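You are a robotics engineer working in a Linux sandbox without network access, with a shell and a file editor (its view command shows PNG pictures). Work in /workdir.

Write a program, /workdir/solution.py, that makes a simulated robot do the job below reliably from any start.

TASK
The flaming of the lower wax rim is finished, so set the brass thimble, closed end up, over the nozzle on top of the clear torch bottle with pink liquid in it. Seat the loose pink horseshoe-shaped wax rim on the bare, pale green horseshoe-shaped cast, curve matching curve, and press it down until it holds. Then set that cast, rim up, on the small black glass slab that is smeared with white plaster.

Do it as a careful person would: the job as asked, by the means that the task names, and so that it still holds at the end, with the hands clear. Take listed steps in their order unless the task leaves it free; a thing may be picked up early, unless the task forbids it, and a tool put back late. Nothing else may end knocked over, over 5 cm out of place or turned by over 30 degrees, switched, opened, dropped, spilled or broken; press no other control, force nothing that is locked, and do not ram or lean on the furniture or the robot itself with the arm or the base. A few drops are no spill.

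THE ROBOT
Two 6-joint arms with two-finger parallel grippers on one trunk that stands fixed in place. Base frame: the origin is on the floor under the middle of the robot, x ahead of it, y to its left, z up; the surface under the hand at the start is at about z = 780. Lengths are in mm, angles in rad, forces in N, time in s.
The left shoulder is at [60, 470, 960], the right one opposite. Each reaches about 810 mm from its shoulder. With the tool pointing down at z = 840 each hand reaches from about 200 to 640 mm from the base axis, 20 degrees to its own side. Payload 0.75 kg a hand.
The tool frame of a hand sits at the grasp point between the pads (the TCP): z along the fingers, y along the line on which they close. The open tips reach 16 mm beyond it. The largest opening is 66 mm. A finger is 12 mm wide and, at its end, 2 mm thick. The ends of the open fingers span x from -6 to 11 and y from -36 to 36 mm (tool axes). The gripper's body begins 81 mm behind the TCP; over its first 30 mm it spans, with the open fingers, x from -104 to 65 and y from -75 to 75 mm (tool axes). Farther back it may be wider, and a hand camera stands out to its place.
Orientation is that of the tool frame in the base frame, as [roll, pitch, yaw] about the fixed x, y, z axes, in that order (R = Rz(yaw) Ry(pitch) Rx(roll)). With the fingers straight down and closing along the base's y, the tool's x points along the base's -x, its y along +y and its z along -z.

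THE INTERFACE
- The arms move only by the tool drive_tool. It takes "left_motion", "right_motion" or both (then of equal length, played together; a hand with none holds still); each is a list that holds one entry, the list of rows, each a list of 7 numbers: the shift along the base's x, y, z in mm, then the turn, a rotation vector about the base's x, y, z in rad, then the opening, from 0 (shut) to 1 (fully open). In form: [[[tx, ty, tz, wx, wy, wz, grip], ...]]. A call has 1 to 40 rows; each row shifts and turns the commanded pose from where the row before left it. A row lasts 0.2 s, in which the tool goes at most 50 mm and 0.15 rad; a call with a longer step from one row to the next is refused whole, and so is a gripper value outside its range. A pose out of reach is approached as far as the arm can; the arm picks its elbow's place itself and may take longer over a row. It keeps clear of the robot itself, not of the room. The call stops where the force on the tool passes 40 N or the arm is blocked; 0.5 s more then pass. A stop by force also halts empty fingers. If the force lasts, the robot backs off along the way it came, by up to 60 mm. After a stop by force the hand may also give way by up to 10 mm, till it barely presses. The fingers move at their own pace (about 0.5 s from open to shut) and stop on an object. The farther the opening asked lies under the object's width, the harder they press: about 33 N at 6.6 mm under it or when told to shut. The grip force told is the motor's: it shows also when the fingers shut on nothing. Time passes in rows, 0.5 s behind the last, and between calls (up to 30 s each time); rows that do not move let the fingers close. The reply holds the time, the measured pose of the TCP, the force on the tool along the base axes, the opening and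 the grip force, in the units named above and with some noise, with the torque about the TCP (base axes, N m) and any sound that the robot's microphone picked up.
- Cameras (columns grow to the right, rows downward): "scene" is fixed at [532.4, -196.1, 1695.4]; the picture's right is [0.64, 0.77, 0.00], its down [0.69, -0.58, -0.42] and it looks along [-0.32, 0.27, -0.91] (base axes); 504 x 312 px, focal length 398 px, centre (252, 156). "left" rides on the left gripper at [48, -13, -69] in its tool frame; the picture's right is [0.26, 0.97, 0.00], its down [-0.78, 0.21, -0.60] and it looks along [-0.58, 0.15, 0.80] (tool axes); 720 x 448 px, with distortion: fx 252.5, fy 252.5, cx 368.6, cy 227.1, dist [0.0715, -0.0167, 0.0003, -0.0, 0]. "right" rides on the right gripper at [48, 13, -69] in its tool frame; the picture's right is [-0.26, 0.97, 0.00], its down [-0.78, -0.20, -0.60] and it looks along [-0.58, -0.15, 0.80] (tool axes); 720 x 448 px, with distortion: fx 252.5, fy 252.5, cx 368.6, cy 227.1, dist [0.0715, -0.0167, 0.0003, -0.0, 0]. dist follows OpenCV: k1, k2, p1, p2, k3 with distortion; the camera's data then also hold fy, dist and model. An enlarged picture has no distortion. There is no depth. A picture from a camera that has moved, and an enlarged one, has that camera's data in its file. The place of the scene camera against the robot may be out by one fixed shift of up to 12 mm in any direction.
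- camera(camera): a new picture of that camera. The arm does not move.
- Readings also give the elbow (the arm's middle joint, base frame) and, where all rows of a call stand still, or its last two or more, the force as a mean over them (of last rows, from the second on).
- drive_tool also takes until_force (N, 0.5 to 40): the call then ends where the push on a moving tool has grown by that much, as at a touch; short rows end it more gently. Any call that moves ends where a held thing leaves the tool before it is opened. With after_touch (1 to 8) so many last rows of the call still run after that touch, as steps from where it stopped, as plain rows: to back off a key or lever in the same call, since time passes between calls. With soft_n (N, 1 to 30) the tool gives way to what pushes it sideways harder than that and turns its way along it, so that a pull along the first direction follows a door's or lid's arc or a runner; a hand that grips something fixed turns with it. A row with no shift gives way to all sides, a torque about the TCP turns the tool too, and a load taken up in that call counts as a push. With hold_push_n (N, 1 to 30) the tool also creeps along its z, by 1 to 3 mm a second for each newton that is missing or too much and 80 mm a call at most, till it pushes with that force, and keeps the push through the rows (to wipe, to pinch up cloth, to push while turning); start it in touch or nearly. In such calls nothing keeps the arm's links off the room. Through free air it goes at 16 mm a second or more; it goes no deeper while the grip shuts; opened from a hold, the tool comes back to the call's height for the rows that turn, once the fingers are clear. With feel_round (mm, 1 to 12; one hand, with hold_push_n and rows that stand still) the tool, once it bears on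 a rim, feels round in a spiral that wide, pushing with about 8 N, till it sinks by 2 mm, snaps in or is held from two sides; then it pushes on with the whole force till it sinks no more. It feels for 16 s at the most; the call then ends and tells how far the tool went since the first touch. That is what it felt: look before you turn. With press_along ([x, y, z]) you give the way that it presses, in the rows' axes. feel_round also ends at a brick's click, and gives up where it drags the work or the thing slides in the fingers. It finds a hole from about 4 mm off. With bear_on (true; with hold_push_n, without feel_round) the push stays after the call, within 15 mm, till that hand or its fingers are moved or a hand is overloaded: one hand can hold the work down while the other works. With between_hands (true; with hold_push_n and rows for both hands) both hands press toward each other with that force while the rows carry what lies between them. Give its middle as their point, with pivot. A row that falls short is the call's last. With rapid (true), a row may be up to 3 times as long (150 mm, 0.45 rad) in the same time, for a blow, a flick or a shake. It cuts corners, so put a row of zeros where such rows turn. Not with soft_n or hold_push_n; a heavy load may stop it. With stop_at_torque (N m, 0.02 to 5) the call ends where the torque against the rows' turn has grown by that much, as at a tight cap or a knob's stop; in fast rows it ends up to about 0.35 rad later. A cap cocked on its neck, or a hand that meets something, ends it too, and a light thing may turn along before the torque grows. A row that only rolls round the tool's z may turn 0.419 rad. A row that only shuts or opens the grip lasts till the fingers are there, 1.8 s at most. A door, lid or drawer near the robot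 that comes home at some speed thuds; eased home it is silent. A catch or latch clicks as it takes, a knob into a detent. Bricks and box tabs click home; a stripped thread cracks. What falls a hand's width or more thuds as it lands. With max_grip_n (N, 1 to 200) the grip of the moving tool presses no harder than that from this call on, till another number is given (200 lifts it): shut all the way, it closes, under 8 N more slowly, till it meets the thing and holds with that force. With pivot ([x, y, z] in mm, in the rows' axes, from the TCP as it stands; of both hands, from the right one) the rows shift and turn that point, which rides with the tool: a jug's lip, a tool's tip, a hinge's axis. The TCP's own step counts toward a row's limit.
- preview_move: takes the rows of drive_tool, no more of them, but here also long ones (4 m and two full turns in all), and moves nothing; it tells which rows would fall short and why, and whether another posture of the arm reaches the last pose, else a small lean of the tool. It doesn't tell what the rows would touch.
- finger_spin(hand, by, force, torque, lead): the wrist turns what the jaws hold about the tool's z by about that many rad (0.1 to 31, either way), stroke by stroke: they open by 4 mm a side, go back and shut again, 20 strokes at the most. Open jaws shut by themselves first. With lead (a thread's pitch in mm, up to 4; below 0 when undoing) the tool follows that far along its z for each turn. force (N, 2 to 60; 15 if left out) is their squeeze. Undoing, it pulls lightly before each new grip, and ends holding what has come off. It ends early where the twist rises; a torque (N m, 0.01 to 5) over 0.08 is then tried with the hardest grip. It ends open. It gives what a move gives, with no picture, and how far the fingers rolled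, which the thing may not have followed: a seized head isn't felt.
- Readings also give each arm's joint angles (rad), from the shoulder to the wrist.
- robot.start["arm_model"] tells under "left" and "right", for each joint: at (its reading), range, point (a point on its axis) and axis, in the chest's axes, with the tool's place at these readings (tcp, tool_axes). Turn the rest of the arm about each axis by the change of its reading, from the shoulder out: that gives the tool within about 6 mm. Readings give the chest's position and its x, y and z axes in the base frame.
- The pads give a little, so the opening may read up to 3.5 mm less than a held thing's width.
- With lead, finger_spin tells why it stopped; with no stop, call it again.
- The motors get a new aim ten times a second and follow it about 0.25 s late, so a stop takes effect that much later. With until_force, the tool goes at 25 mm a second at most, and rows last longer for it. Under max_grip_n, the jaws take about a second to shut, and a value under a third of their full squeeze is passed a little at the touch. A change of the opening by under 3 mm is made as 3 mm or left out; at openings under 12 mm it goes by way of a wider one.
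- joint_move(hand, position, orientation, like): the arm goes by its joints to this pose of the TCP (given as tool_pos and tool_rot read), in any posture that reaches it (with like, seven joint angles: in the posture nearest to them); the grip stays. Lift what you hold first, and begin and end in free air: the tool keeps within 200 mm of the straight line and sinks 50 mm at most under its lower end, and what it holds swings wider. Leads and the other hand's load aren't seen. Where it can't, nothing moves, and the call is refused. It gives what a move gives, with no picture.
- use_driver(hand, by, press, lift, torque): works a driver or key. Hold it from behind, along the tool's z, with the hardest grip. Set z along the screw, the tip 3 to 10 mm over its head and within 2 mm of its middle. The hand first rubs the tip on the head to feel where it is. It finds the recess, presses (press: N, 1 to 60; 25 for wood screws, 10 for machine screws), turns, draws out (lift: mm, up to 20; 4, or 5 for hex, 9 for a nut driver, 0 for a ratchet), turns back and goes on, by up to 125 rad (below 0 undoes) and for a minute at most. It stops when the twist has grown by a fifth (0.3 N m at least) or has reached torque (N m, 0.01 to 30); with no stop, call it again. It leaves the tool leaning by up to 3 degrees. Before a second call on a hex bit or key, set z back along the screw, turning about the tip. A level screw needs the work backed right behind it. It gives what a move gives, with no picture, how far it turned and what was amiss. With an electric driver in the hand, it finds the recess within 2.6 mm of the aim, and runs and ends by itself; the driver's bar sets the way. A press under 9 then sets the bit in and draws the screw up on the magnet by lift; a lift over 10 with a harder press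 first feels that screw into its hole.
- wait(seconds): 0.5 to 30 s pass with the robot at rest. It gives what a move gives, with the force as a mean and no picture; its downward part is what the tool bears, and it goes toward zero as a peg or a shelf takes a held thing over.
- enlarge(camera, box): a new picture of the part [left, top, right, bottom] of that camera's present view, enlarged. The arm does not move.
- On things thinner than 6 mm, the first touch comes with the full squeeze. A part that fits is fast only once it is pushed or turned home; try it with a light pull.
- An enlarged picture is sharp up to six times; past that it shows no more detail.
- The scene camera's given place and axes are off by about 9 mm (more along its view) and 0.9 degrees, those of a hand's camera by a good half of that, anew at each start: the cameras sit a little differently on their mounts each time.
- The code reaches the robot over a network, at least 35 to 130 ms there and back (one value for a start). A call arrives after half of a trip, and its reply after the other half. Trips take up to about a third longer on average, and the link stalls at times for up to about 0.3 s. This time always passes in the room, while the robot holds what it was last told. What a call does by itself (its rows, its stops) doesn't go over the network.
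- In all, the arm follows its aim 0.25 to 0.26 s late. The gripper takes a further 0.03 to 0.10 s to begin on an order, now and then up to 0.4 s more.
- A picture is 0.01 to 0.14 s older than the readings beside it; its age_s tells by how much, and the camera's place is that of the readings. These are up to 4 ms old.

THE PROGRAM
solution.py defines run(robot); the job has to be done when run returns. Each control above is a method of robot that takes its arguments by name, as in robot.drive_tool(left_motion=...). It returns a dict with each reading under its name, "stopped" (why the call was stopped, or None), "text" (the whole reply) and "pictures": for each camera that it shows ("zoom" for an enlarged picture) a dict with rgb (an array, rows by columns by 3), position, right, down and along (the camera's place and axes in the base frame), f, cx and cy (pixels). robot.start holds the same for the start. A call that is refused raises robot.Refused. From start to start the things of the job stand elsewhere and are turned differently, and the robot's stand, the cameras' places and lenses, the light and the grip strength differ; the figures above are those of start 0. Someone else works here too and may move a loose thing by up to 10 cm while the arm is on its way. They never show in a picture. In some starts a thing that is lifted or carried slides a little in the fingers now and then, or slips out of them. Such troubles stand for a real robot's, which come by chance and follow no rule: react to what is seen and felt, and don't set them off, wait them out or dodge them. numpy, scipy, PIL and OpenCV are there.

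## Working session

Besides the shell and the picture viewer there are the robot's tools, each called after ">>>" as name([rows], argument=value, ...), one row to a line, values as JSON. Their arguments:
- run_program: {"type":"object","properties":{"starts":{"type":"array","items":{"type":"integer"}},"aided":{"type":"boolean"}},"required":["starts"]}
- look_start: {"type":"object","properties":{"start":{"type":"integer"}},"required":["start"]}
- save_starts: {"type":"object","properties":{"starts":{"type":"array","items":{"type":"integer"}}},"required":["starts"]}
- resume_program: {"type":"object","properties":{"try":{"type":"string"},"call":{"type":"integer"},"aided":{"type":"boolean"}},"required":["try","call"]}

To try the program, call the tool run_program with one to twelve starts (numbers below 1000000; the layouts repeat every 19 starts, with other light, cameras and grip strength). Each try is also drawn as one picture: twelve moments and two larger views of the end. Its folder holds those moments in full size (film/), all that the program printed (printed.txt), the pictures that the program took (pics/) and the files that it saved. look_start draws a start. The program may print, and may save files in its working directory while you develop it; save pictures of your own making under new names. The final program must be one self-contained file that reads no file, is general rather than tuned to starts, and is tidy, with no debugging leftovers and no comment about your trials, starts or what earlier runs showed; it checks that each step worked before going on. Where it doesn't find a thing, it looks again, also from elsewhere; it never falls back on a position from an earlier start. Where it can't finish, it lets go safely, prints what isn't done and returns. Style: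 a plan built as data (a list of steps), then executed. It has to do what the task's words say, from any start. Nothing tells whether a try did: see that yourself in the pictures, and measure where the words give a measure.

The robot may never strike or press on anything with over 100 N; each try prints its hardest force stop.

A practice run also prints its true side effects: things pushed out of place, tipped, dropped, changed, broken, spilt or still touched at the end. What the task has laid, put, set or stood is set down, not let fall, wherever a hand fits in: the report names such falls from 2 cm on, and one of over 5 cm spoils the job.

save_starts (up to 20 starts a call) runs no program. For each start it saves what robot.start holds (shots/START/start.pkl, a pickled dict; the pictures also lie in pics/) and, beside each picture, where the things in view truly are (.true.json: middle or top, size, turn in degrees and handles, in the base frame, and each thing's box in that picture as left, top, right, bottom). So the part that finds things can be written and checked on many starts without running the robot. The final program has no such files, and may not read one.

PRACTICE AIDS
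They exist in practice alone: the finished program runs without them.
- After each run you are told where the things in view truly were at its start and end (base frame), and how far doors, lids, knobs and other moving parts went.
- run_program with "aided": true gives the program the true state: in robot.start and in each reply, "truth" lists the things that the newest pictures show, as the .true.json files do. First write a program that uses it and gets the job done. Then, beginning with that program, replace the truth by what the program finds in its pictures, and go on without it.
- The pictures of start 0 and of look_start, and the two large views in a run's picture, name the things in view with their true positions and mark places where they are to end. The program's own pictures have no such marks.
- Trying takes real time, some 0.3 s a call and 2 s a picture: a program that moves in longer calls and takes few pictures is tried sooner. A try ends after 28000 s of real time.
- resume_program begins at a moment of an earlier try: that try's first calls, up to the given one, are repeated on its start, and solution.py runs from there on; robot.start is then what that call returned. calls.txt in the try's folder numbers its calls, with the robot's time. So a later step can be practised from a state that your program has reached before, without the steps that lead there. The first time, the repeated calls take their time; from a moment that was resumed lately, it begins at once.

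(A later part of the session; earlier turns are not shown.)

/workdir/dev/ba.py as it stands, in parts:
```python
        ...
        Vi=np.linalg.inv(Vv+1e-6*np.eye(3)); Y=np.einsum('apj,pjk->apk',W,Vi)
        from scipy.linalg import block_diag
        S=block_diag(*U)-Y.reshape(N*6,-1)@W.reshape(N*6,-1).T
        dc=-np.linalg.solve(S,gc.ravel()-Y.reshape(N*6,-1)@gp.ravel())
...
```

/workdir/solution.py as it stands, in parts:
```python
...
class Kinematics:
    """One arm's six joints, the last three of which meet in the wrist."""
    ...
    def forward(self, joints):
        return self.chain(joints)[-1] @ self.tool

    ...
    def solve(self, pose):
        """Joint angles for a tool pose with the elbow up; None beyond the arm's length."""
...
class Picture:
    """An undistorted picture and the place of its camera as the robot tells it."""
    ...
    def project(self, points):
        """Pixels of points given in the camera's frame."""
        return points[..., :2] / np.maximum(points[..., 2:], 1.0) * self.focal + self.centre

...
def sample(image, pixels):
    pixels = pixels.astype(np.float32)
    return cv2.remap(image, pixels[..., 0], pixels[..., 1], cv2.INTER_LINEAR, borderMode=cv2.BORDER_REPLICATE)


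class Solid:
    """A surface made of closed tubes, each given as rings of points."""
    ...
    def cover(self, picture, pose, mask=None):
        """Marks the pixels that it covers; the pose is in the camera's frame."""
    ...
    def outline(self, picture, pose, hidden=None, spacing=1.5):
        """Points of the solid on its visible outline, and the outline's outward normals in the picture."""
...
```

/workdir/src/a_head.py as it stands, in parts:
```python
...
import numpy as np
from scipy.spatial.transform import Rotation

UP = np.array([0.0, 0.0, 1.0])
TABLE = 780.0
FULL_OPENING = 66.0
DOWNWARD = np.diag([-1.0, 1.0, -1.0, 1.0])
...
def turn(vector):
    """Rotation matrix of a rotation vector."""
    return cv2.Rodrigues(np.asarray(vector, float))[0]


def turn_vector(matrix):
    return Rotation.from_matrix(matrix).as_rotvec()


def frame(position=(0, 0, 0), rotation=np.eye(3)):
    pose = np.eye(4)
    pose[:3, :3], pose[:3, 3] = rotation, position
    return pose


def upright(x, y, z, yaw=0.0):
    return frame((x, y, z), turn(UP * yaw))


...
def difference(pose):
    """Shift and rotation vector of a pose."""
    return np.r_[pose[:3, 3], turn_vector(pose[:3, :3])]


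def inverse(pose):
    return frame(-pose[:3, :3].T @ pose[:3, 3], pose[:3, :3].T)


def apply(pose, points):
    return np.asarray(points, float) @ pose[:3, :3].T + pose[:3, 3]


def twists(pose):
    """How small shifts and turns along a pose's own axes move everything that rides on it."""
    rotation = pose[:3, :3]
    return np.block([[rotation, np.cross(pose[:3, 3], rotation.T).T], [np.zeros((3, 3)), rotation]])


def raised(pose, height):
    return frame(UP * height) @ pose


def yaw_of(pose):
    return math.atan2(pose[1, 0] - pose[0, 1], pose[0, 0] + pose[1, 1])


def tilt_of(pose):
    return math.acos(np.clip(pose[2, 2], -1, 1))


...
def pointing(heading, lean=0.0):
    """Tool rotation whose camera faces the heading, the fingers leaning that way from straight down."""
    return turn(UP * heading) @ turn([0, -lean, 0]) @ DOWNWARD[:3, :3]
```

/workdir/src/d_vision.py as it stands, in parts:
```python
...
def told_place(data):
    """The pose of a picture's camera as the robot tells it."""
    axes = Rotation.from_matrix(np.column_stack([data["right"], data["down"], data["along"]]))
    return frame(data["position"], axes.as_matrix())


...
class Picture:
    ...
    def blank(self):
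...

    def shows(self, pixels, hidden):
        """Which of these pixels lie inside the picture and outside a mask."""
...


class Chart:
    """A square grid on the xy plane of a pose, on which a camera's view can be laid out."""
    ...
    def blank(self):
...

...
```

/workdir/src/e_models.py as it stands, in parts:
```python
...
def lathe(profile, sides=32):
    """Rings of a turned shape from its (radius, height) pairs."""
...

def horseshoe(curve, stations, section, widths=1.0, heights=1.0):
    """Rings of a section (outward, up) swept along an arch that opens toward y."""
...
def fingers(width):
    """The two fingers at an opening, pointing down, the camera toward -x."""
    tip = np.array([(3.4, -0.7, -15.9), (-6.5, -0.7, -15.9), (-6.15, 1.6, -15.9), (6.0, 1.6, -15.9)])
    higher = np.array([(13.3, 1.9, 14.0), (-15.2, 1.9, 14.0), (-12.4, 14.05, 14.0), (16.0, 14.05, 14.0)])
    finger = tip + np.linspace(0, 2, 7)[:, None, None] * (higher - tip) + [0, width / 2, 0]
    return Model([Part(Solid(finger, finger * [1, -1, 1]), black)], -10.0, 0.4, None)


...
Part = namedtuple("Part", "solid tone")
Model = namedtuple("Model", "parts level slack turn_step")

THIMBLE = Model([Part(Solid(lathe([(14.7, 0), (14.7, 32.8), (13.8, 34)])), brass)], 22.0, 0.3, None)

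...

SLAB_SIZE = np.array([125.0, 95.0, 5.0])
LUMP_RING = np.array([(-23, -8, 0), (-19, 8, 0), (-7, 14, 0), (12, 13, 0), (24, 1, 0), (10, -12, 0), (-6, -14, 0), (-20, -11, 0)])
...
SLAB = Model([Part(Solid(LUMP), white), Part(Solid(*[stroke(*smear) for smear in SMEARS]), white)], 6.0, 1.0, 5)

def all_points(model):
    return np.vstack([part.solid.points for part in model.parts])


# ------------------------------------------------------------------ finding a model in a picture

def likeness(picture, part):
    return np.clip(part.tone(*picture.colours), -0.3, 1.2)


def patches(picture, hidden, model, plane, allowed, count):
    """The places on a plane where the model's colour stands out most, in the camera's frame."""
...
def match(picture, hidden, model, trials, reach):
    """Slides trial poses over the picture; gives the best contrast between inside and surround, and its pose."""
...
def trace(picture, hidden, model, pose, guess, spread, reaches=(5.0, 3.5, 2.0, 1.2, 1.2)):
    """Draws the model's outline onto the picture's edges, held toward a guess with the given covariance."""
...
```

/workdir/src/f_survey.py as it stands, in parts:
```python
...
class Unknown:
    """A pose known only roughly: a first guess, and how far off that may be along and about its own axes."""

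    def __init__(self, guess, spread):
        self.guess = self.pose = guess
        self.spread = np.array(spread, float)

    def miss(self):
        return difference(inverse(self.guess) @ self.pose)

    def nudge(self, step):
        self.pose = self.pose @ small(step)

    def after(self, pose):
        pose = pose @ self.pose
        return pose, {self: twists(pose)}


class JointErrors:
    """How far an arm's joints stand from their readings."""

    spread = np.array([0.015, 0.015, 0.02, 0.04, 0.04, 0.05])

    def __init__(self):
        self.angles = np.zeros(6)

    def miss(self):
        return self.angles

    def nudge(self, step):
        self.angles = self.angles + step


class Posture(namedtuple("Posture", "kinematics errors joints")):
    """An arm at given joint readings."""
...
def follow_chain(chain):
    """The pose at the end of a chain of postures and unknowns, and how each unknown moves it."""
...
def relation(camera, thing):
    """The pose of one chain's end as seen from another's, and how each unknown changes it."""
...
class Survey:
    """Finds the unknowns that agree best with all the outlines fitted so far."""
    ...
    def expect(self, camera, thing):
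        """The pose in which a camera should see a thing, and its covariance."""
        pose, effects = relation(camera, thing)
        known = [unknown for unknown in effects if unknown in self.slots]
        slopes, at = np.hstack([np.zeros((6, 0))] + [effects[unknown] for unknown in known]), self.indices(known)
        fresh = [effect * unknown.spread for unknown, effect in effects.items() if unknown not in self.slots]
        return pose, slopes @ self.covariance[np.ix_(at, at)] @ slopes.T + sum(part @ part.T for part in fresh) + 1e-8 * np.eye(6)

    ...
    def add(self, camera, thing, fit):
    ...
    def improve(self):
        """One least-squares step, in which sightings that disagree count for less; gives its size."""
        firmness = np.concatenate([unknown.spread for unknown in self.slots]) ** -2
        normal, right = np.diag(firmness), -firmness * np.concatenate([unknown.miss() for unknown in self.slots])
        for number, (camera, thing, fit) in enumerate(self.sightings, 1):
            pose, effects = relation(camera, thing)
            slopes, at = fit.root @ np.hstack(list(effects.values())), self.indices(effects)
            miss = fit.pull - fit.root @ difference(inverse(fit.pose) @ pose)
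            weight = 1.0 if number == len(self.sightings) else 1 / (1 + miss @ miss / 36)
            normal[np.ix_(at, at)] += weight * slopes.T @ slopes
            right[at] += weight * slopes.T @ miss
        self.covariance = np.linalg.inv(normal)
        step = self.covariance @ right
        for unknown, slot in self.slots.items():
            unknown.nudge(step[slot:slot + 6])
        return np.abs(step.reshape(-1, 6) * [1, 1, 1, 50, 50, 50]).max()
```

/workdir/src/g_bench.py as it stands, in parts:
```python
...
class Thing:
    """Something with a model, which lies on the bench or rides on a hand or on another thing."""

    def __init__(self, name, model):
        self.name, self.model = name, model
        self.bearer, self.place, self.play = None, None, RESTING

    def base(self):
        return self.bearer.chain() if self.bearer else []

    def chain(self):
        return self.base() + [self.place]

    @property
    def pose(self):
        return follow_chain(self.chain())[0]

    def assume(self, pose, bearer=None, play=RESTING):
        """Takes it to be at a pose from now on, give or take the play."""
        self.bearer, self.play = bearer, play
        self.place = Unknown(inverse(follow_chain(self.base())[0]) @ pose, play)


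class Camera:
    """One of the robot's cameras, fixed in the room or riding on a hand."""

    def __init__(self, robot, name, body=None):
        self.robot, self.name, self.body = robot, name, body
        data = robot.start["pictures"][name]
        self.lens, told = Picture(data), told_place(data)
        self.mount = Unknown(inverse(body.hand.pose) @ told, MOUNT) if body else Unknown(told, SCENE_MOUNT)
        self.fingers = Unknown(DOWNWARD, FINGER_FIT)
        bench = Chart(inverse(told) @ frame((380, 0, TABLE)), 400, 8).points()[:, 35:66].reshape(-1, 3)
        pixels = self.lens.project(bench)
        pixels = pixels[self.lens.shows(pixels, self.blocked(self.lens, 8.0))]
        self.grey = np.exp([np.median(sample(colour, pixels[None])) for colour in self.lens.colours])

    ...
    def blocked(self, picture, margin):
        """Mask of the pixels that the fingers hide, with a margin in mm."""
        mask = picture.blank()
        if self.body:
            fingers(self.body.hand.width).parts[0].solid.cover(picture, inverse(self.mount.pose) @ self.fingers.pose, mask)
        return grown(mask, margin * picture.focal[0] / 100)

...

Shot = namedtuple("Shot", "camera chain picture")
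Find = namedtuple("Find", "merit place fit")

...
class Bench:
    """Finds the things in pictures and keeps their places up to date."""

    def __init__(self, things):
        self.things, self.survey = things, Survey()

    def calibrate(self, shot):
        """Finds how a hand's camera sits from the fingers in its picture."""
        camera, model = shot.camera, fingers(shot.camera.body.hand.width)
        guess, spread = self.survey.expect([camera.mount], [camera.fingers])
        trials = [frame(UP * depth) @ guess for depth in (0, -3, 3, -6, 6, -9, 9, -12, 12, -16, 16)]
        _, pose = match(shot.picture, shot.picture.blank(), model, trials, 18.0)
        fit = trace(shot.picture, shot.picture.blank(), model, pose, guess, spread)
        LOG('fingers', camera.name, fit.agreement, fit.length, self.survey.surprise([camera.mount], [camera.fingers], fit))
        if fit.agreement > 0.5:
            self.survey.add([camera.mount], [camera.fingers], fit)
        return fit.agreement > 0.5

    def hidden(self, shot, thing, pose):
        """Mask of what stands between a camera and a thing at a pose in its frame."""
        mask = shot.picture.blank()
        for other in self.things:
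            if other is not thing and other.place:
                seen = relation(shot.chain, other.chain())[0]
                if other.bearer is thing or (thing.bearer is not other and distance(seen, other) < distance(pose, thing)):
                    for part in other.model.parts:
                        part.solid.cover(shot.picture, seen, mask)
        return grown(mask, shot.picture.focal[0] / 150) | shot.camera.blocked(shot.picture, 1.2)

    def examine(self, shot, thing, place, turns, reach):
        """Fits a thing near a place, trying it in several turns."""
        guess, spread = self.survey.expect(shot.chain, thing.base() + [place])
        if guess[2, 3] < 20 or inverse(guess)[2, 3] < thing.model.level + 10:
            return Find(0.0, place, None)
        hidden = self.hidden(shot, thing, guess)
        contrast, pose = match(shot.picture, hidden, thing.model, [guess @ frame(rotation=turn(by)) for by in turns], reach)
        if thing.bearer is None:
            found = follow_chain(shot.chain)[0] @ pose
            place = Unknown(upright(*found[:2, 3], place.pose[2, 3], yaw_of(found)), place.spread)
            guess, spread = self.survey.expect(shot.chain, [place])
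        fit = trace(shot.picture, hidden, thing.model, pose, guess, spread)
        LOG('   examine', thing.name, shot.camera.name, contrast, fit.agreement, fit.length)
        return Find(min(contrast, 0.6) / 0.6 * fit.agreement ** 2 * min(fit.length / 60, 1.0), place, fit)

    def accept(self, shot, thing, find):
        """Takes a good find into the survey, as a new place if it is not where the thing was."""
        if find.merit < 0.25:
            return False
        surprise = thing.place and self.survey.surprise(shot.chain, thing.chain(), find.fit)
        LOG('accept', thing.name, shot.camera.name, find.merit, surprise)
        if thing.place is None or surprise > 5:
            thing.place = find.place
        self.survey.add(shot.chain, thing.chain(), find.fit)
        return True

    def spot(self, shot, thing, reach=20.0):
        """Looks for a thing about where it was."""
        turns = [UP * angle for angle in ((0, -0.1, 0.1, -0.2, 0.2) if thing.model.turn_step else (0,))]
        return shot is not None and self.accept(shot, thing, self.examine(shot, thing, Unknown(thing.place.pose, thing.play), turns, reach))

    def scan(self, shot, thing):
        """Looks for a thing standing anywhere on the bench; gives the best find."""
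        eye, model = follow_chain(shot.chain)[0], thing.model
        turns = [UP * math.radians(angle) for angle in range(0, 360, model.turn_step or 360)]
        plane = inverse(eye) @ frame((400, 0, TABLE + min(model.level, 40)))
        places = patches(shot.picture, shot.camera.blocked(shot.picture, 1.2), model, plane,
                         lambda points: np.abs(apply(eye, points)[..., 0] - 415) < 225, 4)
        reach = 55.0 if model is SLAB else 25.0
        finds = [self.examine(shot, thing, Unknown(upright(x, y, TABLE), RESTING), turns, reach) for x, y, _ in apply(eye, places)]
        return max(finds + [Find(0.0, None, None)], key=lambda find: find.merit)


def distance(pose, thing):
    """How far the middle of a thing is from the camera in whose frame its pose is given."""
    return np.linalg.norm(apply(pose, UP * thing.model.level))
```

```bash
cd /workdir && python3 - <<'E'
s=open('src/e_models.py').read()
a=s.index('    tip = np.array'); b=s.index('    finger = tip')
s=s[:a]+'''    tip = np.array([(1.7, -0.2, -16.4), (-8.6, -0.1, -16.4), (-8.0, 1.4, -16.4), (4.5, 1.6, -16.4)])
    higher = np.array([(12.0, 2.5, 14.0), (-17.0, 3.7, 14.0), (-14.4, 13.5, 14.0), (19.7, 15.2, 14.0)])
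'''+s[b:]
a=s.index('THIMBLE = '); b=s.index('SLAB_SIZE')
s=s[:a]+'''THIMBLE = Model([Part(Solid(lathe([(14.45, 0), (14.45, 33.2), (13.7, 34)])), brass)], 22.0, 0.3, None)

TORCH = Model([Part(Solid(lathe([(8.2, 132), (7.9, 135.4), (4.3, 137), (4.3, 148), (3.2, 151), (2.2, 152.7)])), black),
               Part(Solid(lathe([(16.7, 116), (16.05, 130), (15, 131.8)])), cream),
               Part(Solid(lathe([(24, 0), (26.7, 4.4), (27.1, 35), (27.2, 65), (27, 89), (23.3, 104), (15, 112)])), blush)],
              115.0, 0.4, None)

RIM_CURVE = (31.31, -7.61, -17.05, 49.56, -7.08)
RIM_STATIONS = np.linspace(-1, 1, 21)
RIM_WAX = [(9.55, 1.2), (5.0, 14.2), (5.2, 18.4), (3.8, 20.6), (-3.8, 20.9), (-6.0, 19.2), (-6.85, 14.3), (-6.2, 5.0)]
RIM_SADDLE = [(9.55, 1.0), (6.05, 5.4), (3.0, 6.9), (-2.5, 6.95), (-6.9, 5.85), (-10.2, 0.0)]
RIM = Model([Part(Solid(horseshoe(RIM_CURVE, 0.94 * RIM_STATIONS, RIM_WAX),
                        horseshoe(RIM_CURVE, RIM_STATIONS, RIM_SADDLE, 1.0, 1 + 0.48 * RIM_STATIONS[:, None] ** 2)), pink)],
            12.0, 0.3, 12)

CAST_CURVE = (29.01, -5.16, -20.19, 34.97, 9.06)
CAST_BASE = np.array([(8.3, -0.3), (11.1, 4.5), (12.9, 9.0), (11.9, 11.2), (5.15, 14.8),
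                      (-5.2, 14.7), (-11.2, 12.0), (-12.5, 9.0), (-10.9, 4.0), (-8.4, 0.0)])
CAST_RIDGE = [(6.1, 15.0), (6.5, 16.8), (1.8, 20.7), (-1.9, 21.0), (-5.0, 18.8), (-6.0, 15.0)]
CAST_WIDTHS = np.where(CAST_BASE[:, :1] > 0,
                       [52, 94, 101, 101, 107, 97, 98, 94, 98, 94, 103, 108, 110, 99, 97, 96, 103, 106, 100, 98, 98, 102, 98, 85, 45],
                       [54, 88, 94, 99, 96, 98, 100, 105, 109, 106, 100, 101, 100, 100, 100, 105, 108, 103, 103, 93, 93, 95, 100, 89, 52]).T / 100
CAST = Model([Part(Solid(horseshoe(CAST_CURVE, np.r_[-1.1, -1.03, RIM_STATIONS, 1.03, 1.1], CAST_BASE, CAST_WIDTHS,
                                   np.r_[0.71, np.ones(23), 0.71][:, None]),
                         horseshoe(CAST_CURVE, 0.95 * RIM_STATIONS, CAST_RIDGE)), mint)], 11.0, 0.35, 12)

'''+s[b:]
s=s.replace('''def all_points(model):
    return np.vstack([part.solid.points for part in model.parts])
''','''def all_points(model):
    return np.vstack([part.solid.points for part in model.parts])


def bulk(model):
    """Points about 7 mm apart all over a model."""
    rings = [part.solid.points[piece].reshape(2, -1, 3) for part in model.parts for piece in part.solid.pieces]
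    points = np.vstack([np.linspace(low, high, 6).reshape(-1, 3) for low, high in rings])
    return points[np.unique(np.round(points / 7), axis=0, return_index=True)[1]]
''')
open('src/e_models.py','w').write(s)

s=open('src/f_survey.py').read()
s=s.replace('''    """A pose known only roughly: a first guess, and how far off that may be along and about its own axes."""

    def __init__(self, guess, spread):
        self.guess = self.pose = guess
        self.spread = np.array(spread, float)
''','''    """A pose known only roughly: a first guess, and how far off that may be along and about the given axes."""

    def __init__(self, guess, spread, axes=np.eye(4)):
        self.guess = self.pose = guess
        self.spread = twists(axes) * spread
''')
s=s.replace("spread = np.array([0.015, 0.015, 0.02, 0.04, 0.04, 0.05])","spread = np.diag([0.015, 0.011, 0.016, 0.04, 0.033, 0.045])")
s=s.replace("effect * unknown.spread for","effect @ unknown.spread for")
s=s.replace('''        firmness = np.concatenate([unknown.spread for unknown in self.slots]) ** -2
        normal, right = np.diag(firmness), -firmness * np.concatenate([unknown.miss() for unknown in self.slots])
''','''        normal = block_diag(*[np.linalg.inv(unknown.spread @ unknown.spread.T) for unknown in self.slots])
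        right = -normal @ np.concatenate([unknown.miss() for unknown in self.slots])
''')
open('src/f_survey.py','w').write(s)
s=open('src/a_head.py').read()
s=s.replace("from scipy.spatial","from scipy.linalg import block_diag\nfrom scipy.spatial")
open('src/a_head.py','w').write(s)
E
git init -q 2>/dev/null; rm -rf .git; mv src/c_hand.py dev/src_v1/c_hand_old.py
cat > src/g_hand.py <<'E'


# ------------------------------------------------------------------ driving a hand

# How far a pose may be off: mm along, then rad about, its axes.
STANCE = (0.5, 0.5, 0.4, 0.003, 0.003, 0.002)
MOUNT = (2.8, 3.3, 6.2, 0.006, 0.006, 0.007)
SCENE_MOUNT = (6.0, 6.0, 11.0, 0.011, 0.011, 0.013)
FINGER_FIT = (0.3, 0.3, 0.3, 0.004, 0.004, 0.004)
RESTING = (100.0, 100.0, 0.3, 0.004, 0.004, 1.0)
GRIPPED = (3.0, 0.8, 3.0, 0.03, 0.15, 0.05)
SET_DOWN = (4.0, 4.0, 3.0, 0.08, 0.08, 0.1)
JOINED = (0.7, 0.7, 0.7, 0.015, 0.015, 0.02)


class Trouble(Exception):
    """Something went otherwise than planned."""


class Hand:
    """One arm: where it truly is, and how to drive it through the dead band that friction gives each joint."""

    DEAD_BAND = np.array([0.003, 0.017, 0.010, 0.002, 0.005, 0.003])
    SAG = np.array([0.003, -0.004, 0.0, -0.004, -0.016, 0.002])
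    STIFFNESS = np.array([150.0, 170.0, 170.0, 50.0, 50.0, 50.0]) * 1000
    MAX_SHIFT, MAX_TURN, MAX_ROWS = 45.0, 0.14, 40

    def __init__(self, robot, side):
        self.robot, self.side = robot, side
        self.kinematics = Kinematics(robot.start["arm_model"][side], np.array(robot.start["chest position"]))
        self.read(robot.start)
        self.aim, self.bias, self.sense = self.told.copy(), np.zeros(6), np.zeros(6)
        if tilt_of(self.told @ DOWNWARD) < 0.03:
            self.aim[:3, :3], self.bias = pointing(yaw_of(self.told @ DOWNWARD)), -self.SAG
        self.band, self.grip = self.DEAD_BAND.copy(), 1.0
        self.errors, self.stance, self.stance_joints = JointErrors(), Unknown(np.eye(4), STANCE), self.joints

    def read(self, reply):
        self.reply = reply
        rotation = Rotation.from_euler("xyz", reply[self.side + "_tool_rot"]).as_matrix()
        self.told = frame(reply[self.side + "_tool_pos"], rotation)
        self.width = reply[self.side + "_grip_width"]
        coarse = np.array(reply[self.side + "_joint angles"])[Kinematics.JOINTS]
        fine = self.kinematics.solve(self.told)
        self.joints = fine if fine is not None and np.abs(fine - coarse).max() < 0.006 else coarse

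    def chain(self):
        return [Posture(self.kinematics, self.errors, self.joints), self.stance]

    @property
    def pose(self):
        return follow_chain(self.chain())[0]

    def pose_at(self, joints):
        return self.kinematics.forward(joints + self.errors.angles) @ self.stance.pose

    def joints_for(self, pose):
        joints = self.kinematics.solve(pose @ inverse(self.stance.pose))
        return None if joints is None else joints - self.errors.angles

    def new_stance(self):
        """Allows for a small error of its own in each posture from which a picture is taken."""
        if np.abs(self.joints - self.stance_joints).max() > 0.001:
            self.stance, self.stance_joints = Unknown(np.eye(4), STANCE), self.joints

    def send(self, commands, **options):
        """Plays commanded joint angles, one set to a row; tells whether the arm went through them all."""
        rows, last = [], self.aim
        for aim in map(self.kinematics.forward, commands):
            shift, spin = aim[:3, 3] - last[:3, 3], turn_vector(aim[:3, :3] @ last[:3, :3].T)
            count = int(max(np.linalg.norm(shift) / self.MAX_SHIFT, np.linalg.norm(spin) / self.MAX_TURN)) + 1
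            rows += [[float(v) for v in np.r_[shift / count, spin / count, self.grip]]] * count
            last = aim
        for first in range(0, len(rows), self.MAX_ROWS):
            self.read(self.robot.drive_tool(**{self.side + "_motion": [rows[first:first + self.MAX_ROWS]]}, **options))
            if self.reply["stopped"] or "out of reach" in self.reply["text"]:
                LOG("STOP", self.reply["text"][:300])
                self.aim, self.bias, self.sense = self.told, np.zeros(6), np.zeros(6)
                return False
        self.aim = last
        return True

    def follow(self, path, touching=False):
        """Takes the joints through a path, and learns from where they end unless the hand may touch something."""
        start, before, commands = self.joints, self.sense, []
        for last, joints in zip([start] + path, path):
            self.sense = np.where(np.abs(joints - last) > 0.0008, np.sign(joints - last), self.sense)
            commands.append(joints - self.bias + self.sense * self.band)
        if not self.send(commands):
            raise Trouble(f"the {self.side} arm was stopped")
        miss = self.joints - path[-1]
        LOG("follow", self.side, len(path), (self.joints - start) * 1000, self.sense * before, miss * 1000, (self.told - self.kinematics.forward(path[-1]))[:3, 3])
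        if not touching:
            self.bias = self.bias + miss

    def line(self, goal, stride):
        """Joint angles along the straight way to a pose."""
        start = self.pose
        shift, spin = goal[:3, 3] - start[:3, 3], turn_vector(goal[:3, :3] @ start[:3, :3].T)
        count = int(max(np.linalg.norm(shift) / stride, np.linalg.norm(spin) / 0.1)) + 1
        path = [self.joints_for(frame(start[:3, 3] + shift * share, turn(spin * share) @ start[:3, :3]))
                for share in np.arange(1, count + 1) / count]
        if any(joints is None for joints in path):
            raise Trouble(f"the {self.side} arm cannot reach that far")
        return path

    def glide(self, goal, stride=10.0, touching=False):
        self.follow(self.line(goal, stride), touching)

    def swing(self, start, goal, stride=30.0):
        """Joint angles between two postures, easing in and out."""
        length = np.linalg.norm(self.kinematics.forward(goal)[:3, 3] - self.kinematics.forward(start)[:3, 3])
        count = int(1.4 * max(length / stride, np.abs(goal - start).max() / 0.13)) + 2
        return [start + (goal - start) * (1 - math.cos(math.pi * k / count)) / 2 for k in range(1, count + 1)]

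    def push(self, joints, point, forces):
        """Bears straight down on a point with each of the forces in turn, from the given posture."""
        leverage = self.kinematics.twists(joints).T @ np.r_[-UP, np.cross(point, -UP)] / self.STIFFNESS
        self.sense = np.zeros(6)
        return self.send([joints - self.bias + force * leverage + self.band * np.tanh(2 * force * leverage / self.band) for force in forces])

    def set_grip(self, opening, force):
        """Moves the fingers while the arm rests."""
        self.grip, self.sense = opening / FULL_OPENING, np.zeros(6)
        self.send([self.joints - self.bias] * 5, max_grip_n=force)
E
cat > src/h_bench.py <<'E'


# ------------------------------------------------------------------ keeping track of the bench

class Thing:
    """Something with a model, which lies on the bench or rides on a hand or on another thing."""

    def __init__(self, name, model):
        self.name, self.model, self.bulk = name, model, bulk(model)
        self.bearer, self.place, self.play = None, None, RESTING

    def base(self):
        return self.bearer.chain() if self.bearer else []

    def chain(self):
        return self.base() + [self.place]

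    @property
    def pose(self):
        return follow_chain(self.chain())[0]

    def rides_on(self, other):
        return self.bearer is other or (isinstance(self.bearer, Thing) and self.bearer.rides_on(other))

    def fresh_place(self, relative):
        """A place on its bearer that is as yet unconfirmed; in a hand, it is the fingers that limit the play."""
        return Unknown(relative, self.play, inverse(relative) if isinstance(self.bearer, Hand) else np.eye(4))

    def assume(self, pose, bearer=None, play=RESTING):
        """Takes it to be at a pose from now on, give or take the play."""
        self.bearer, self.play = bearer, play
        self.place = self.fresh_place(inverse(follow_chain(self.base())[0]) @ pose)


class Camera:
    """One of the robot's cameras, fixed in the room or riding on a hand."""

    def __init__(self, robot, name, hand=None):
        self.robot, self.name, self.hand = robot, name, hand
        data = robot.start["pictures"][name]
        self.lens, told = Picture(data), told_place(data)
        self.mount = Unknown(inverse(hand.told) @ told, MOUNT) if hand else Unknown(told, SCENE_MOUNT)
        self.fingers = Unknown(DOWNWARD, FINGER_FIT)
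        bench = Chart(inverse(told) @ frame((380, 0, TABLE)), 400, 8).points()[:, 35:66].reshape(-1, 3)
        pixels = self.lens.project(bench)
        pixels = pixels[self.lens.shows(pixels, self.blocked(self.lens, 8.0))]
        self.grey = np.exp([np.median(sample(colour, pixels[None])) for colour in self.lens.colours])

    def chain(self):
        return (self.hand.chain() if self.hand else []) + [self.mount]

    def blocked(self, picture, margin):
        """Mask of the pixels that the fingers hide, with a margin in mm."""
        mask = picture.blank()
        if self.hand:
            fingers(self.hand.width).parts[0].solid.cover(picture, inverse(self.mount.pose) @ self.fingers.pose, mask)
        return grown(mask, margin * picture.focal[0] / 100)

    def shot(self, data):
        if self.hand:
            self.hand.new_stance()
        return Shot(self, self.chain(), Picture(data, self.grey))

    def wide(self):
        return self.shot(self.robot.camera(camera=self.name)["pictures"][self.name])

    def close_up(self, things, margin):
        """An enlarged picture of some things with a margin in mm; a wide one if they are out of view."""
        points = np.vstack([apply(relation(self.chain(), thing.chain())[0], thing.bulk) for thing in things])
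        pixels, margin = self.lens.project(points), margin * self.lens.focal[0] / max(np.median(points[:, 2]), 50.0)
        low, high = np.maximum(pixels.min(0) - margin, 0), np.minimum(pixels.max(0) + margin, self.lens.size)
        if (high - low).min() < 16:
            return self.wide()
        return self.shot(self.robot.enlarge(camera=self.name, box=[int(v) for v in (*low, *high)])["pictures"]["zoom"])


Shot = namedtuple("Shot", "camera chain picture")
Find = namedtuple("Find", "merit place fit")


def grown(mask, pixels):
    return cv2.dilate(mask, np.ones((2 * int(pixels) + 3,) * 2, np.uint8))


def distance(pose, thing):
    """How far the middle of a thing is from the camera in whose frame its pose is given."""
    return np.linalg.norm(apply(pose, UP * thing.model.level))


class Bench:
    """Finds the things in pictures and keeps their places up to date."""

    GOOD = 0.25

    def __init__(self, things):
        self.things, self.survey = things, Survey()

    def calibrate(self, shot):
        """Finds how a hand's camera sits from the fingers in its picture."""
        camera, model = shot.camera, fingers(shot.camera.hand.width)
        guess, spread = self.survey.expect([camera.mount], [camera.fingers])
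        trials = [frame(UP * depth) @ guess for depth in (0, -3, 3, -6, 6, -9, 9, -12, 12, -16, 16)]
        _, pose = match(shot.picture, shot.picture.blank(), model, trials, 18.0)
        fit = trace(shot.picture, shot.picture.blank(), model, pose, guess, spread)
        LOG('fingers', camera.name, fit.agreement, fit.length, self.survey.surprise([camera.mount], [camera.fingers], fit))
        if fit.agreement > 0.5:
            self.survey.add([camera.mount], [camera.fingers], fit)
        return fit.agreement > 0.5

    def hidden(self, shot, thing, pose):
        """Mask of what stands between a camera and a thing at a pose in its frame."""
        mask = shot.picture.blank()
        for other in self.things:
            if other is not thing and other.place and not thing.rides_on(other):
                seen = relation(shot.chain, other.chain())[0]
                if seen[2, 3] > 0 and (other.rides_on(thing) or distance(seen, other) < distance(pose, thing)):
                    for part in other.model.parts:
                        part.solid.cover(shot.picture, seen, mask)
        return grown(mask, shot.picture.focal[0] / 150) | shot.camera.blocked(shot.picture, 1.2)

    def examine(self, shot, thing, place, turns, reach):
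        """Fits a thing near a place, trying it in several turns."""
        guess, spread = self.survey.expect(shot.chain, thing.base() + [place])
        if guess[2, 3] < 20 or inverse(guess)[2, 3] < thing.model.level + 10:
            return Find(0.0, place, None)
        hidden = self.hidden(shot, thing, guess)
        contrast, pose = match(shot.picture, hidden, thing.model, [guess @ frame(rotation=turn(by)) for by in turns], reach)
        if thing.bearer is None:
            found = follow_chain(shot.chain)[0] @ pose
            place = thing.fresh_place(upright(*found[:2, 3], place.guess[2, 3], yaw_of(found)))
            guess, spread = self.survey.expect(shot.chain, [place])
        fit = trace(shot.picture, hidden, thing.model, pose, guess, spread)
        LOG('examine', shot, hidden, thing, fit, contrast)
        return Find(min(contrast, 0.6) / 0.6 * fit.agreement ** 2 * min(fit.length / 60, 1.0), place, fit)

    def accept(self, shot, thing, find):
        """Takes a good find into the survey, as a new place if it is not where the thing was."""
        if find.merit < self.GOOD:
            LOG('reject', thing, shot, find)
            return False
        surprise = thing.place and self.survey.surprise(shot.chain, thing.chain(), find.fit)
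        if thing.place is None or surprise > 5:
            thing.place = find.place
        self.survey.add(shot.chain, thing.chain(), find.fit)
        LOG('accept', thing, shot, find, surprise)
        return True

    def spot(self, shot, thing, reach=15.0):
        """Looks for a thing about where it was."""
        axis = thing.place.pose[1, :3] if isinstance(thing.bearer, Hand) else UP * bool(thing.model.turn_step)
        turns = np.outer((0, -0.1, 0.1, -0.2, 0.2, -0.32, 0.32) if axis.any() else (0,), axis)
        return self.accept(shot, thing, self.examine(shot, thing, thing.fresh_place(thing.place.pose), turns, reach))

    def scan(self, shot, thing):
        """Looks for a thing standing anywhere on the bench; gives the best find."""
        eye, model = follow_chain(shot.chain)[0], thing.model
        turns = [UP * math.radians(angle) for angle in range(0, 360, model.turn_step or 360)]
        plane = inverse(eye) @ frame((400, 0, TABLE + min(model.level, 40)))
        places = patches(shot.picture, shot.camera.blocked(shot.picture, 1.2), model, plane,
                         lambda points: np.abs(apply(eye, points)[..., 0] - 415) < 225, 4)
        reach = 55.0 if model is SLAB else 25.0
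        finds = [self.examine(shot, thing, Unknown(upright(x, y, TABLE), RESTING), turns, reach) for x, y, _ in apply(eye, places)]
        return max(finds + [Find(0.0, None, None)], key=lambda find: find.merit)
E
rm src/g_bench.py
cat > src/i_room.py <<'E'


# ------------------------------------------------------------------ keeping clear of things

class Room:
    """What one hand, with whatever it holds, has to keep clear of."""

    # Boxes in the tool frame: the gripper's body, wrist, drive and camera, and a finger from its inner face outward.
    GRIPPER = np.array([[(-28, -76, -110), (28, 76, -62)], [(-36, -36, -230), (36, 36, -110)],
                        [(-110, -30, -132), (-30, 30, -81)], [(28, -25, -90), (67, 25, -58)]], float)
    FINGER = np.array([[(-10, 0, 0), (13, 9, 16)], [(-21, 0, -20), (19, 18, 0)], [(-30, 0, -62), (28, 30, -20)]], float)
    CORNERS = np.array([[(k >> axis) & 1 for axis in range(3)] for k in range(8)])
    STAND = np.array([(x, y, z, 8.0) for x, z in ((165, 852), (165, 810), (130, 852)) for y in range(-590, 591, 30)])
    FOREARM = 45.0

    def __init__(self, hand, other_hand, things, ignored=(), width=None):
        self.hand = hand
        finger = self.FINGER + [0, (width or hand.width) / 2, 0]
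        boxes, balls = [self.GRIPPER, finger, finger * [1, -1, 1]], [self.STAND, self.balls_round(other_hand)]
        for thing in things:
            if thing.place and thing.rides_on(hand):
                points = apply(inverse(hand.pose) @ thing.pose, thing.bulk)
                boxes.append([(points.min(0), points.max(0))])
            elif thing.place and thing not in ignored:
                balls.append(np.column_stack([apply(thing.pose, thing.bulk), np.full(len(thing.bulk), 2.0)]))
        boxes, self.balls = np.sort(np.vstack(boxes), axis=1), np.vstack(balls)
        self.low, self.high = boxes[:, 0], boxes[:, 1]
        self.corners = np.where(self.CORNERS[:, None], self.high, self.low)

    @staticmethod
    def forearm(hand, joints):
        link = hand.kinematics.chain(joints)[2]
        return apply(link, [hand.kinematics.elbow, hand.kinematics.wrist])

    def balls_round(self, hand):
        along = [(0, 0, -20, 65), (-20, 0, -100, 100), (0, 0, -180, 55)]
        gripper = [(*apply(hand.pose, ball[:3]), ball[3]) for ball in along]
        return np.array(gripper + [(*point, 55) for point in np.linspace(*self.forearm(hand, hand.joints), 6)])

    def clearance(self, joints, at_work=False):
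        """The least gap in a posture; at work, the fingers and their load may come down to the bench."""
        pose = self.hand.pose_at(joints)
        near = self.balls[np.linalg.norm(self.balls[:, :3] - apply(pose, UP * -90), axis=1) < self.balls[:, 3] + 210]
        points = apply(inverse(pose), near[:, :3])[:, None]
        gaps = np.linalg.norm(np.maximum(np.maximum(self.low - points, points - self.high), 0), axis=2) - near[:, 3:]
        elbow, wrist = self.forearm(self.hand, joints)
        share = np.clip((self.balls[:, :3] - elbow) @ (wrist - elbow) / self.hand.kinematics.links[1] ** 2, 0, 1)
        arm = np.linalg.norm(self.balls[:, :3] - elbow - np.outer(share, wrist - elbow), axis=1) - self.balls[:, 3]
        lowest = apply(pose, self.corners[:, :len(self.GRIPPER)] if at_work else self.corners)[..., 2].min()
        return min(gaps.min(initial=100.0), arm.min() - self.FOREARM, lowest - TABLE)

    def strain(self, joints):
        """How awkward a posture is."""
        if joints is None or joints[2] < 0.55 or joints[4] < 0.22:
            return math.inf
        spare = np.minimum(joints - self.hand.kinematics.limits[:, 0], self.hand.kinematics.limits[:, 1] - joints)
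        if spare.min() < 0.1:
            return math.inf
        return (6 * max(1.2 - joints[2], 0) ** 2 + 8 * max(0.65 - joints[4], 0) ** 2 + 0.4 * joints[3] ** 2
                + 0.03 * joints[5] ** 2 + 8 * (np.maximum(0.4 - spare, 0) ** 2).sum())

    def cost(self, pose, bound=math.inf, rise=0.0):
        """How awkward and how tight it is to work at a pose and at some height above it."""
        postures = [self.hand.joints_for(raised(pose, height)) for height in {0.0, rise}]
        strain = max(map(self.strain, postures))
        if strain >= bound:
            return math.inf
        gap = min(self.clearance(joints, at_work=True) for joints in postures)
        return strain + (max(35 - gap, 0) / 15) ** 2 if gap > 7 else math.inf

    def lifted(self, joints, height):
        """A posture that much higher: straight above if the arm reaches there, else swung up from the shoulder."""
        above = self.hand.joints_for(raised(self.hand.pose_at(joints), height))
        return above if self.strain(above) < math.inf else joints - [0, height / 450, 0, 0, 0, 0]

    def route(self, goal):
        """The lowest way to a posture that keeps clear of everything."""
        hand, start = self.hand, self.hand.joints
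        heights = [hand.pose_at(joints)[2, 3] for joints in (start, goal)]
        ends = [(hand.pose_at(joints)[:3, 3], self.clearance(joints)) for joints in (start, goal)]
        best = (-math.inf, None)
        for level in (0, *np.arange(min(heights) + 25, 1120, 25)):
            stops = [start] + [self.lifted(joints, level - height) for joints, height in zip((start, goal), heights) if level > height + 5] + [goal]
            spare = math.inf
            for joints in (joints for leg in zip(stops, stops[1:]) for joints in hand.swing(*leg, 20.0)):
                place = hand.pose_at(joints)[:3, 3]
                wanted = min(25.0, *(gap - 2 + 0.2 * np.linalg.norm((place - end)[:2]) for end, gap in ends))
                spare = min(spare, self.clearance(joints) - wanted)
                if spare < best[0]:
                    break
            if spare > best[0]:
                best = (spare, stops)
            if spare >= 0:
                break
        LOG("route", hand.side, level, best[0], ends[0][1], ends[1][1])
        if best[0] < -12:
            raise Trouble(f"the {hand.side} hand has no free way")
        return [joints for leg in zip(best[1], best[1][1:]) for joints in hand.swing(*leg)]
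E
cat > dev/hook.py <<'E'


import pickle, time, os
np.set_printoptions(precision=1, suppress=True, linewidth=220)
DEV = dict(truth={}, n=0, last={}, file=None, calls=0)
TN = {'thimble': 'tall snuffing thimble', 'torch': 'alcohol torch', 'rim': 'lower wax rim', 'cast': 'lower jaw cast', 'slab': 'mixing slab'}
def fmt(x):
    if isinstance(x, (float, np.floating)): return f'{x:.2f}'
    return str(x)
def LOG(*a):
    if DEV['file'] is None: DEV['file'] = open('dev.txt', 'w', buffering=1)
    if a[0] == 'examine':
        _, shot, hidden, thing, fit, contrast = a; DEV['last'][id(fit)] = (hidden, contrast, fit); return
    if a[0] in ('accept', 'reject'):
        thing, shot, find = a[1:4]; DEV['n'] += 1; txt = ''
        if find.fit is not None:
            hidden, contrast, _ = DEV['last'][id(find.fit)]; p = shot.picture
            im = np.clip(np.exp(np.moveaxis(p.colours, 0, 2)) * shot.camera.grey - 8, 0, 255).astype('u1')[..., ::-1].copy(); cov = hidden.copy()
            for part in thing.model.parts:
                X, n, l = part.solid.outline(p, find.fit.pose, cov)
                if len(X):
                    for u in p.project(apply(find.fit.pose, X)): cv2.circle(im, tuple((u * 8).astype(int)), 9, (255, 0, 0) if a[0] == 'accept' else (0, 0, 255), -1, cv2.LINE_AA, 3)
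            im[cv2.morphologyEx(hidden, cv2.MORPH_GRADIENT, np.ones((2, 2))) > 0] = (0, 200, 200)
            cv2.imwrite(f"v{DEV['n']:03d}_{thing.name}.jpg", im)
            txt = f'con {contrast:.2f} ag {find.fit.agreement:.2f} len {find.fit.length:.0f}'
        if a[0] == 'accept':
            P = thing.pose; T = DEV['truth'].get(TN[thing.name]); mid = {'thimble': 17, 'torch': 63, 'rim': 10.4, 'cast': 10.5, 'slab': 2.5}[thing.name]
            txt += f" sur {fmt(a[4])} at {apply(P, UP * mid)} yaw {math.degrees(yaw_of(P)):.1f} tilt {math.degrees(tilt_of(P)):.1f}"
            if thing.bearer: txt += f" rel {difference(thing.place.pose @ (DOWNWARD if isinstance(thing.bearer, Hand) and 0 else np.eye(4)))[:3]} miss {thing.place.miss() * [1, 1, 1, 57, 57, 57]}"
            if T: txt += f" TRUE {T['centre']} {T.get('yaw')} {T.get('tilt')}"
        a = (a[0], f"v{DEV['n']:03d}", thing.name, shot.camera.name, f'merit {find.merit:.2f}', txt); DEV['last'] = dict(list(DEV['last'].items())[-30:])
    print(f"[{DEV['calls']}]", *map(fmt, a), file=DEV['file'])
class Rec:
    def __init__(s, r):
        s.r = r; s.start = r.start; s.Refused = r.Refused; s.log = [dict(f='start', rep=s.pack(r.start), k={})]; s.note(r.start)
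    def note(s, rep):
        for t in rep.get('truth', []): DEV['truth'][t['name']] = t
    def pack(s, rep):
        return {**rep, 'pictures': {c: {**p, 'rgb': cv2.imencode('.png', p['rgb'])[1]} for c, p in rep['pictures'].items()}}
    def __getattr__(s, n):
        def f(**k):
            rep = getattr(s.r, n)(**k); s.log.append(dict(f=n, k=k, rep=s.pack(rep))); s.note(rep); DEV['calls'] += 1
            if n == 'drive_tool':
                first = rep['text'].split('clock:')[0].strip(); extra = [l for l in rep['text'].split('\n') if 'sound' in l or 'heard' in l]
                if first or extra: LOG('TEXT', first, extra)
            return rep
        return f
    def save(s): pickle.dump(s.log, open('log.pkl', 'wb'))
plain_run = run
def run(robot):
    rb = Rec(robot)
    try: plain_run(rb)
    finally: rb.save()
E
cat > dev/mk.sh <<'E'
cd /workdir; cat src/[a-y]*.py $1 dev/hook.py > solution.py; python3 -m py_compile solution.py
E
```

```text
(no output)
```

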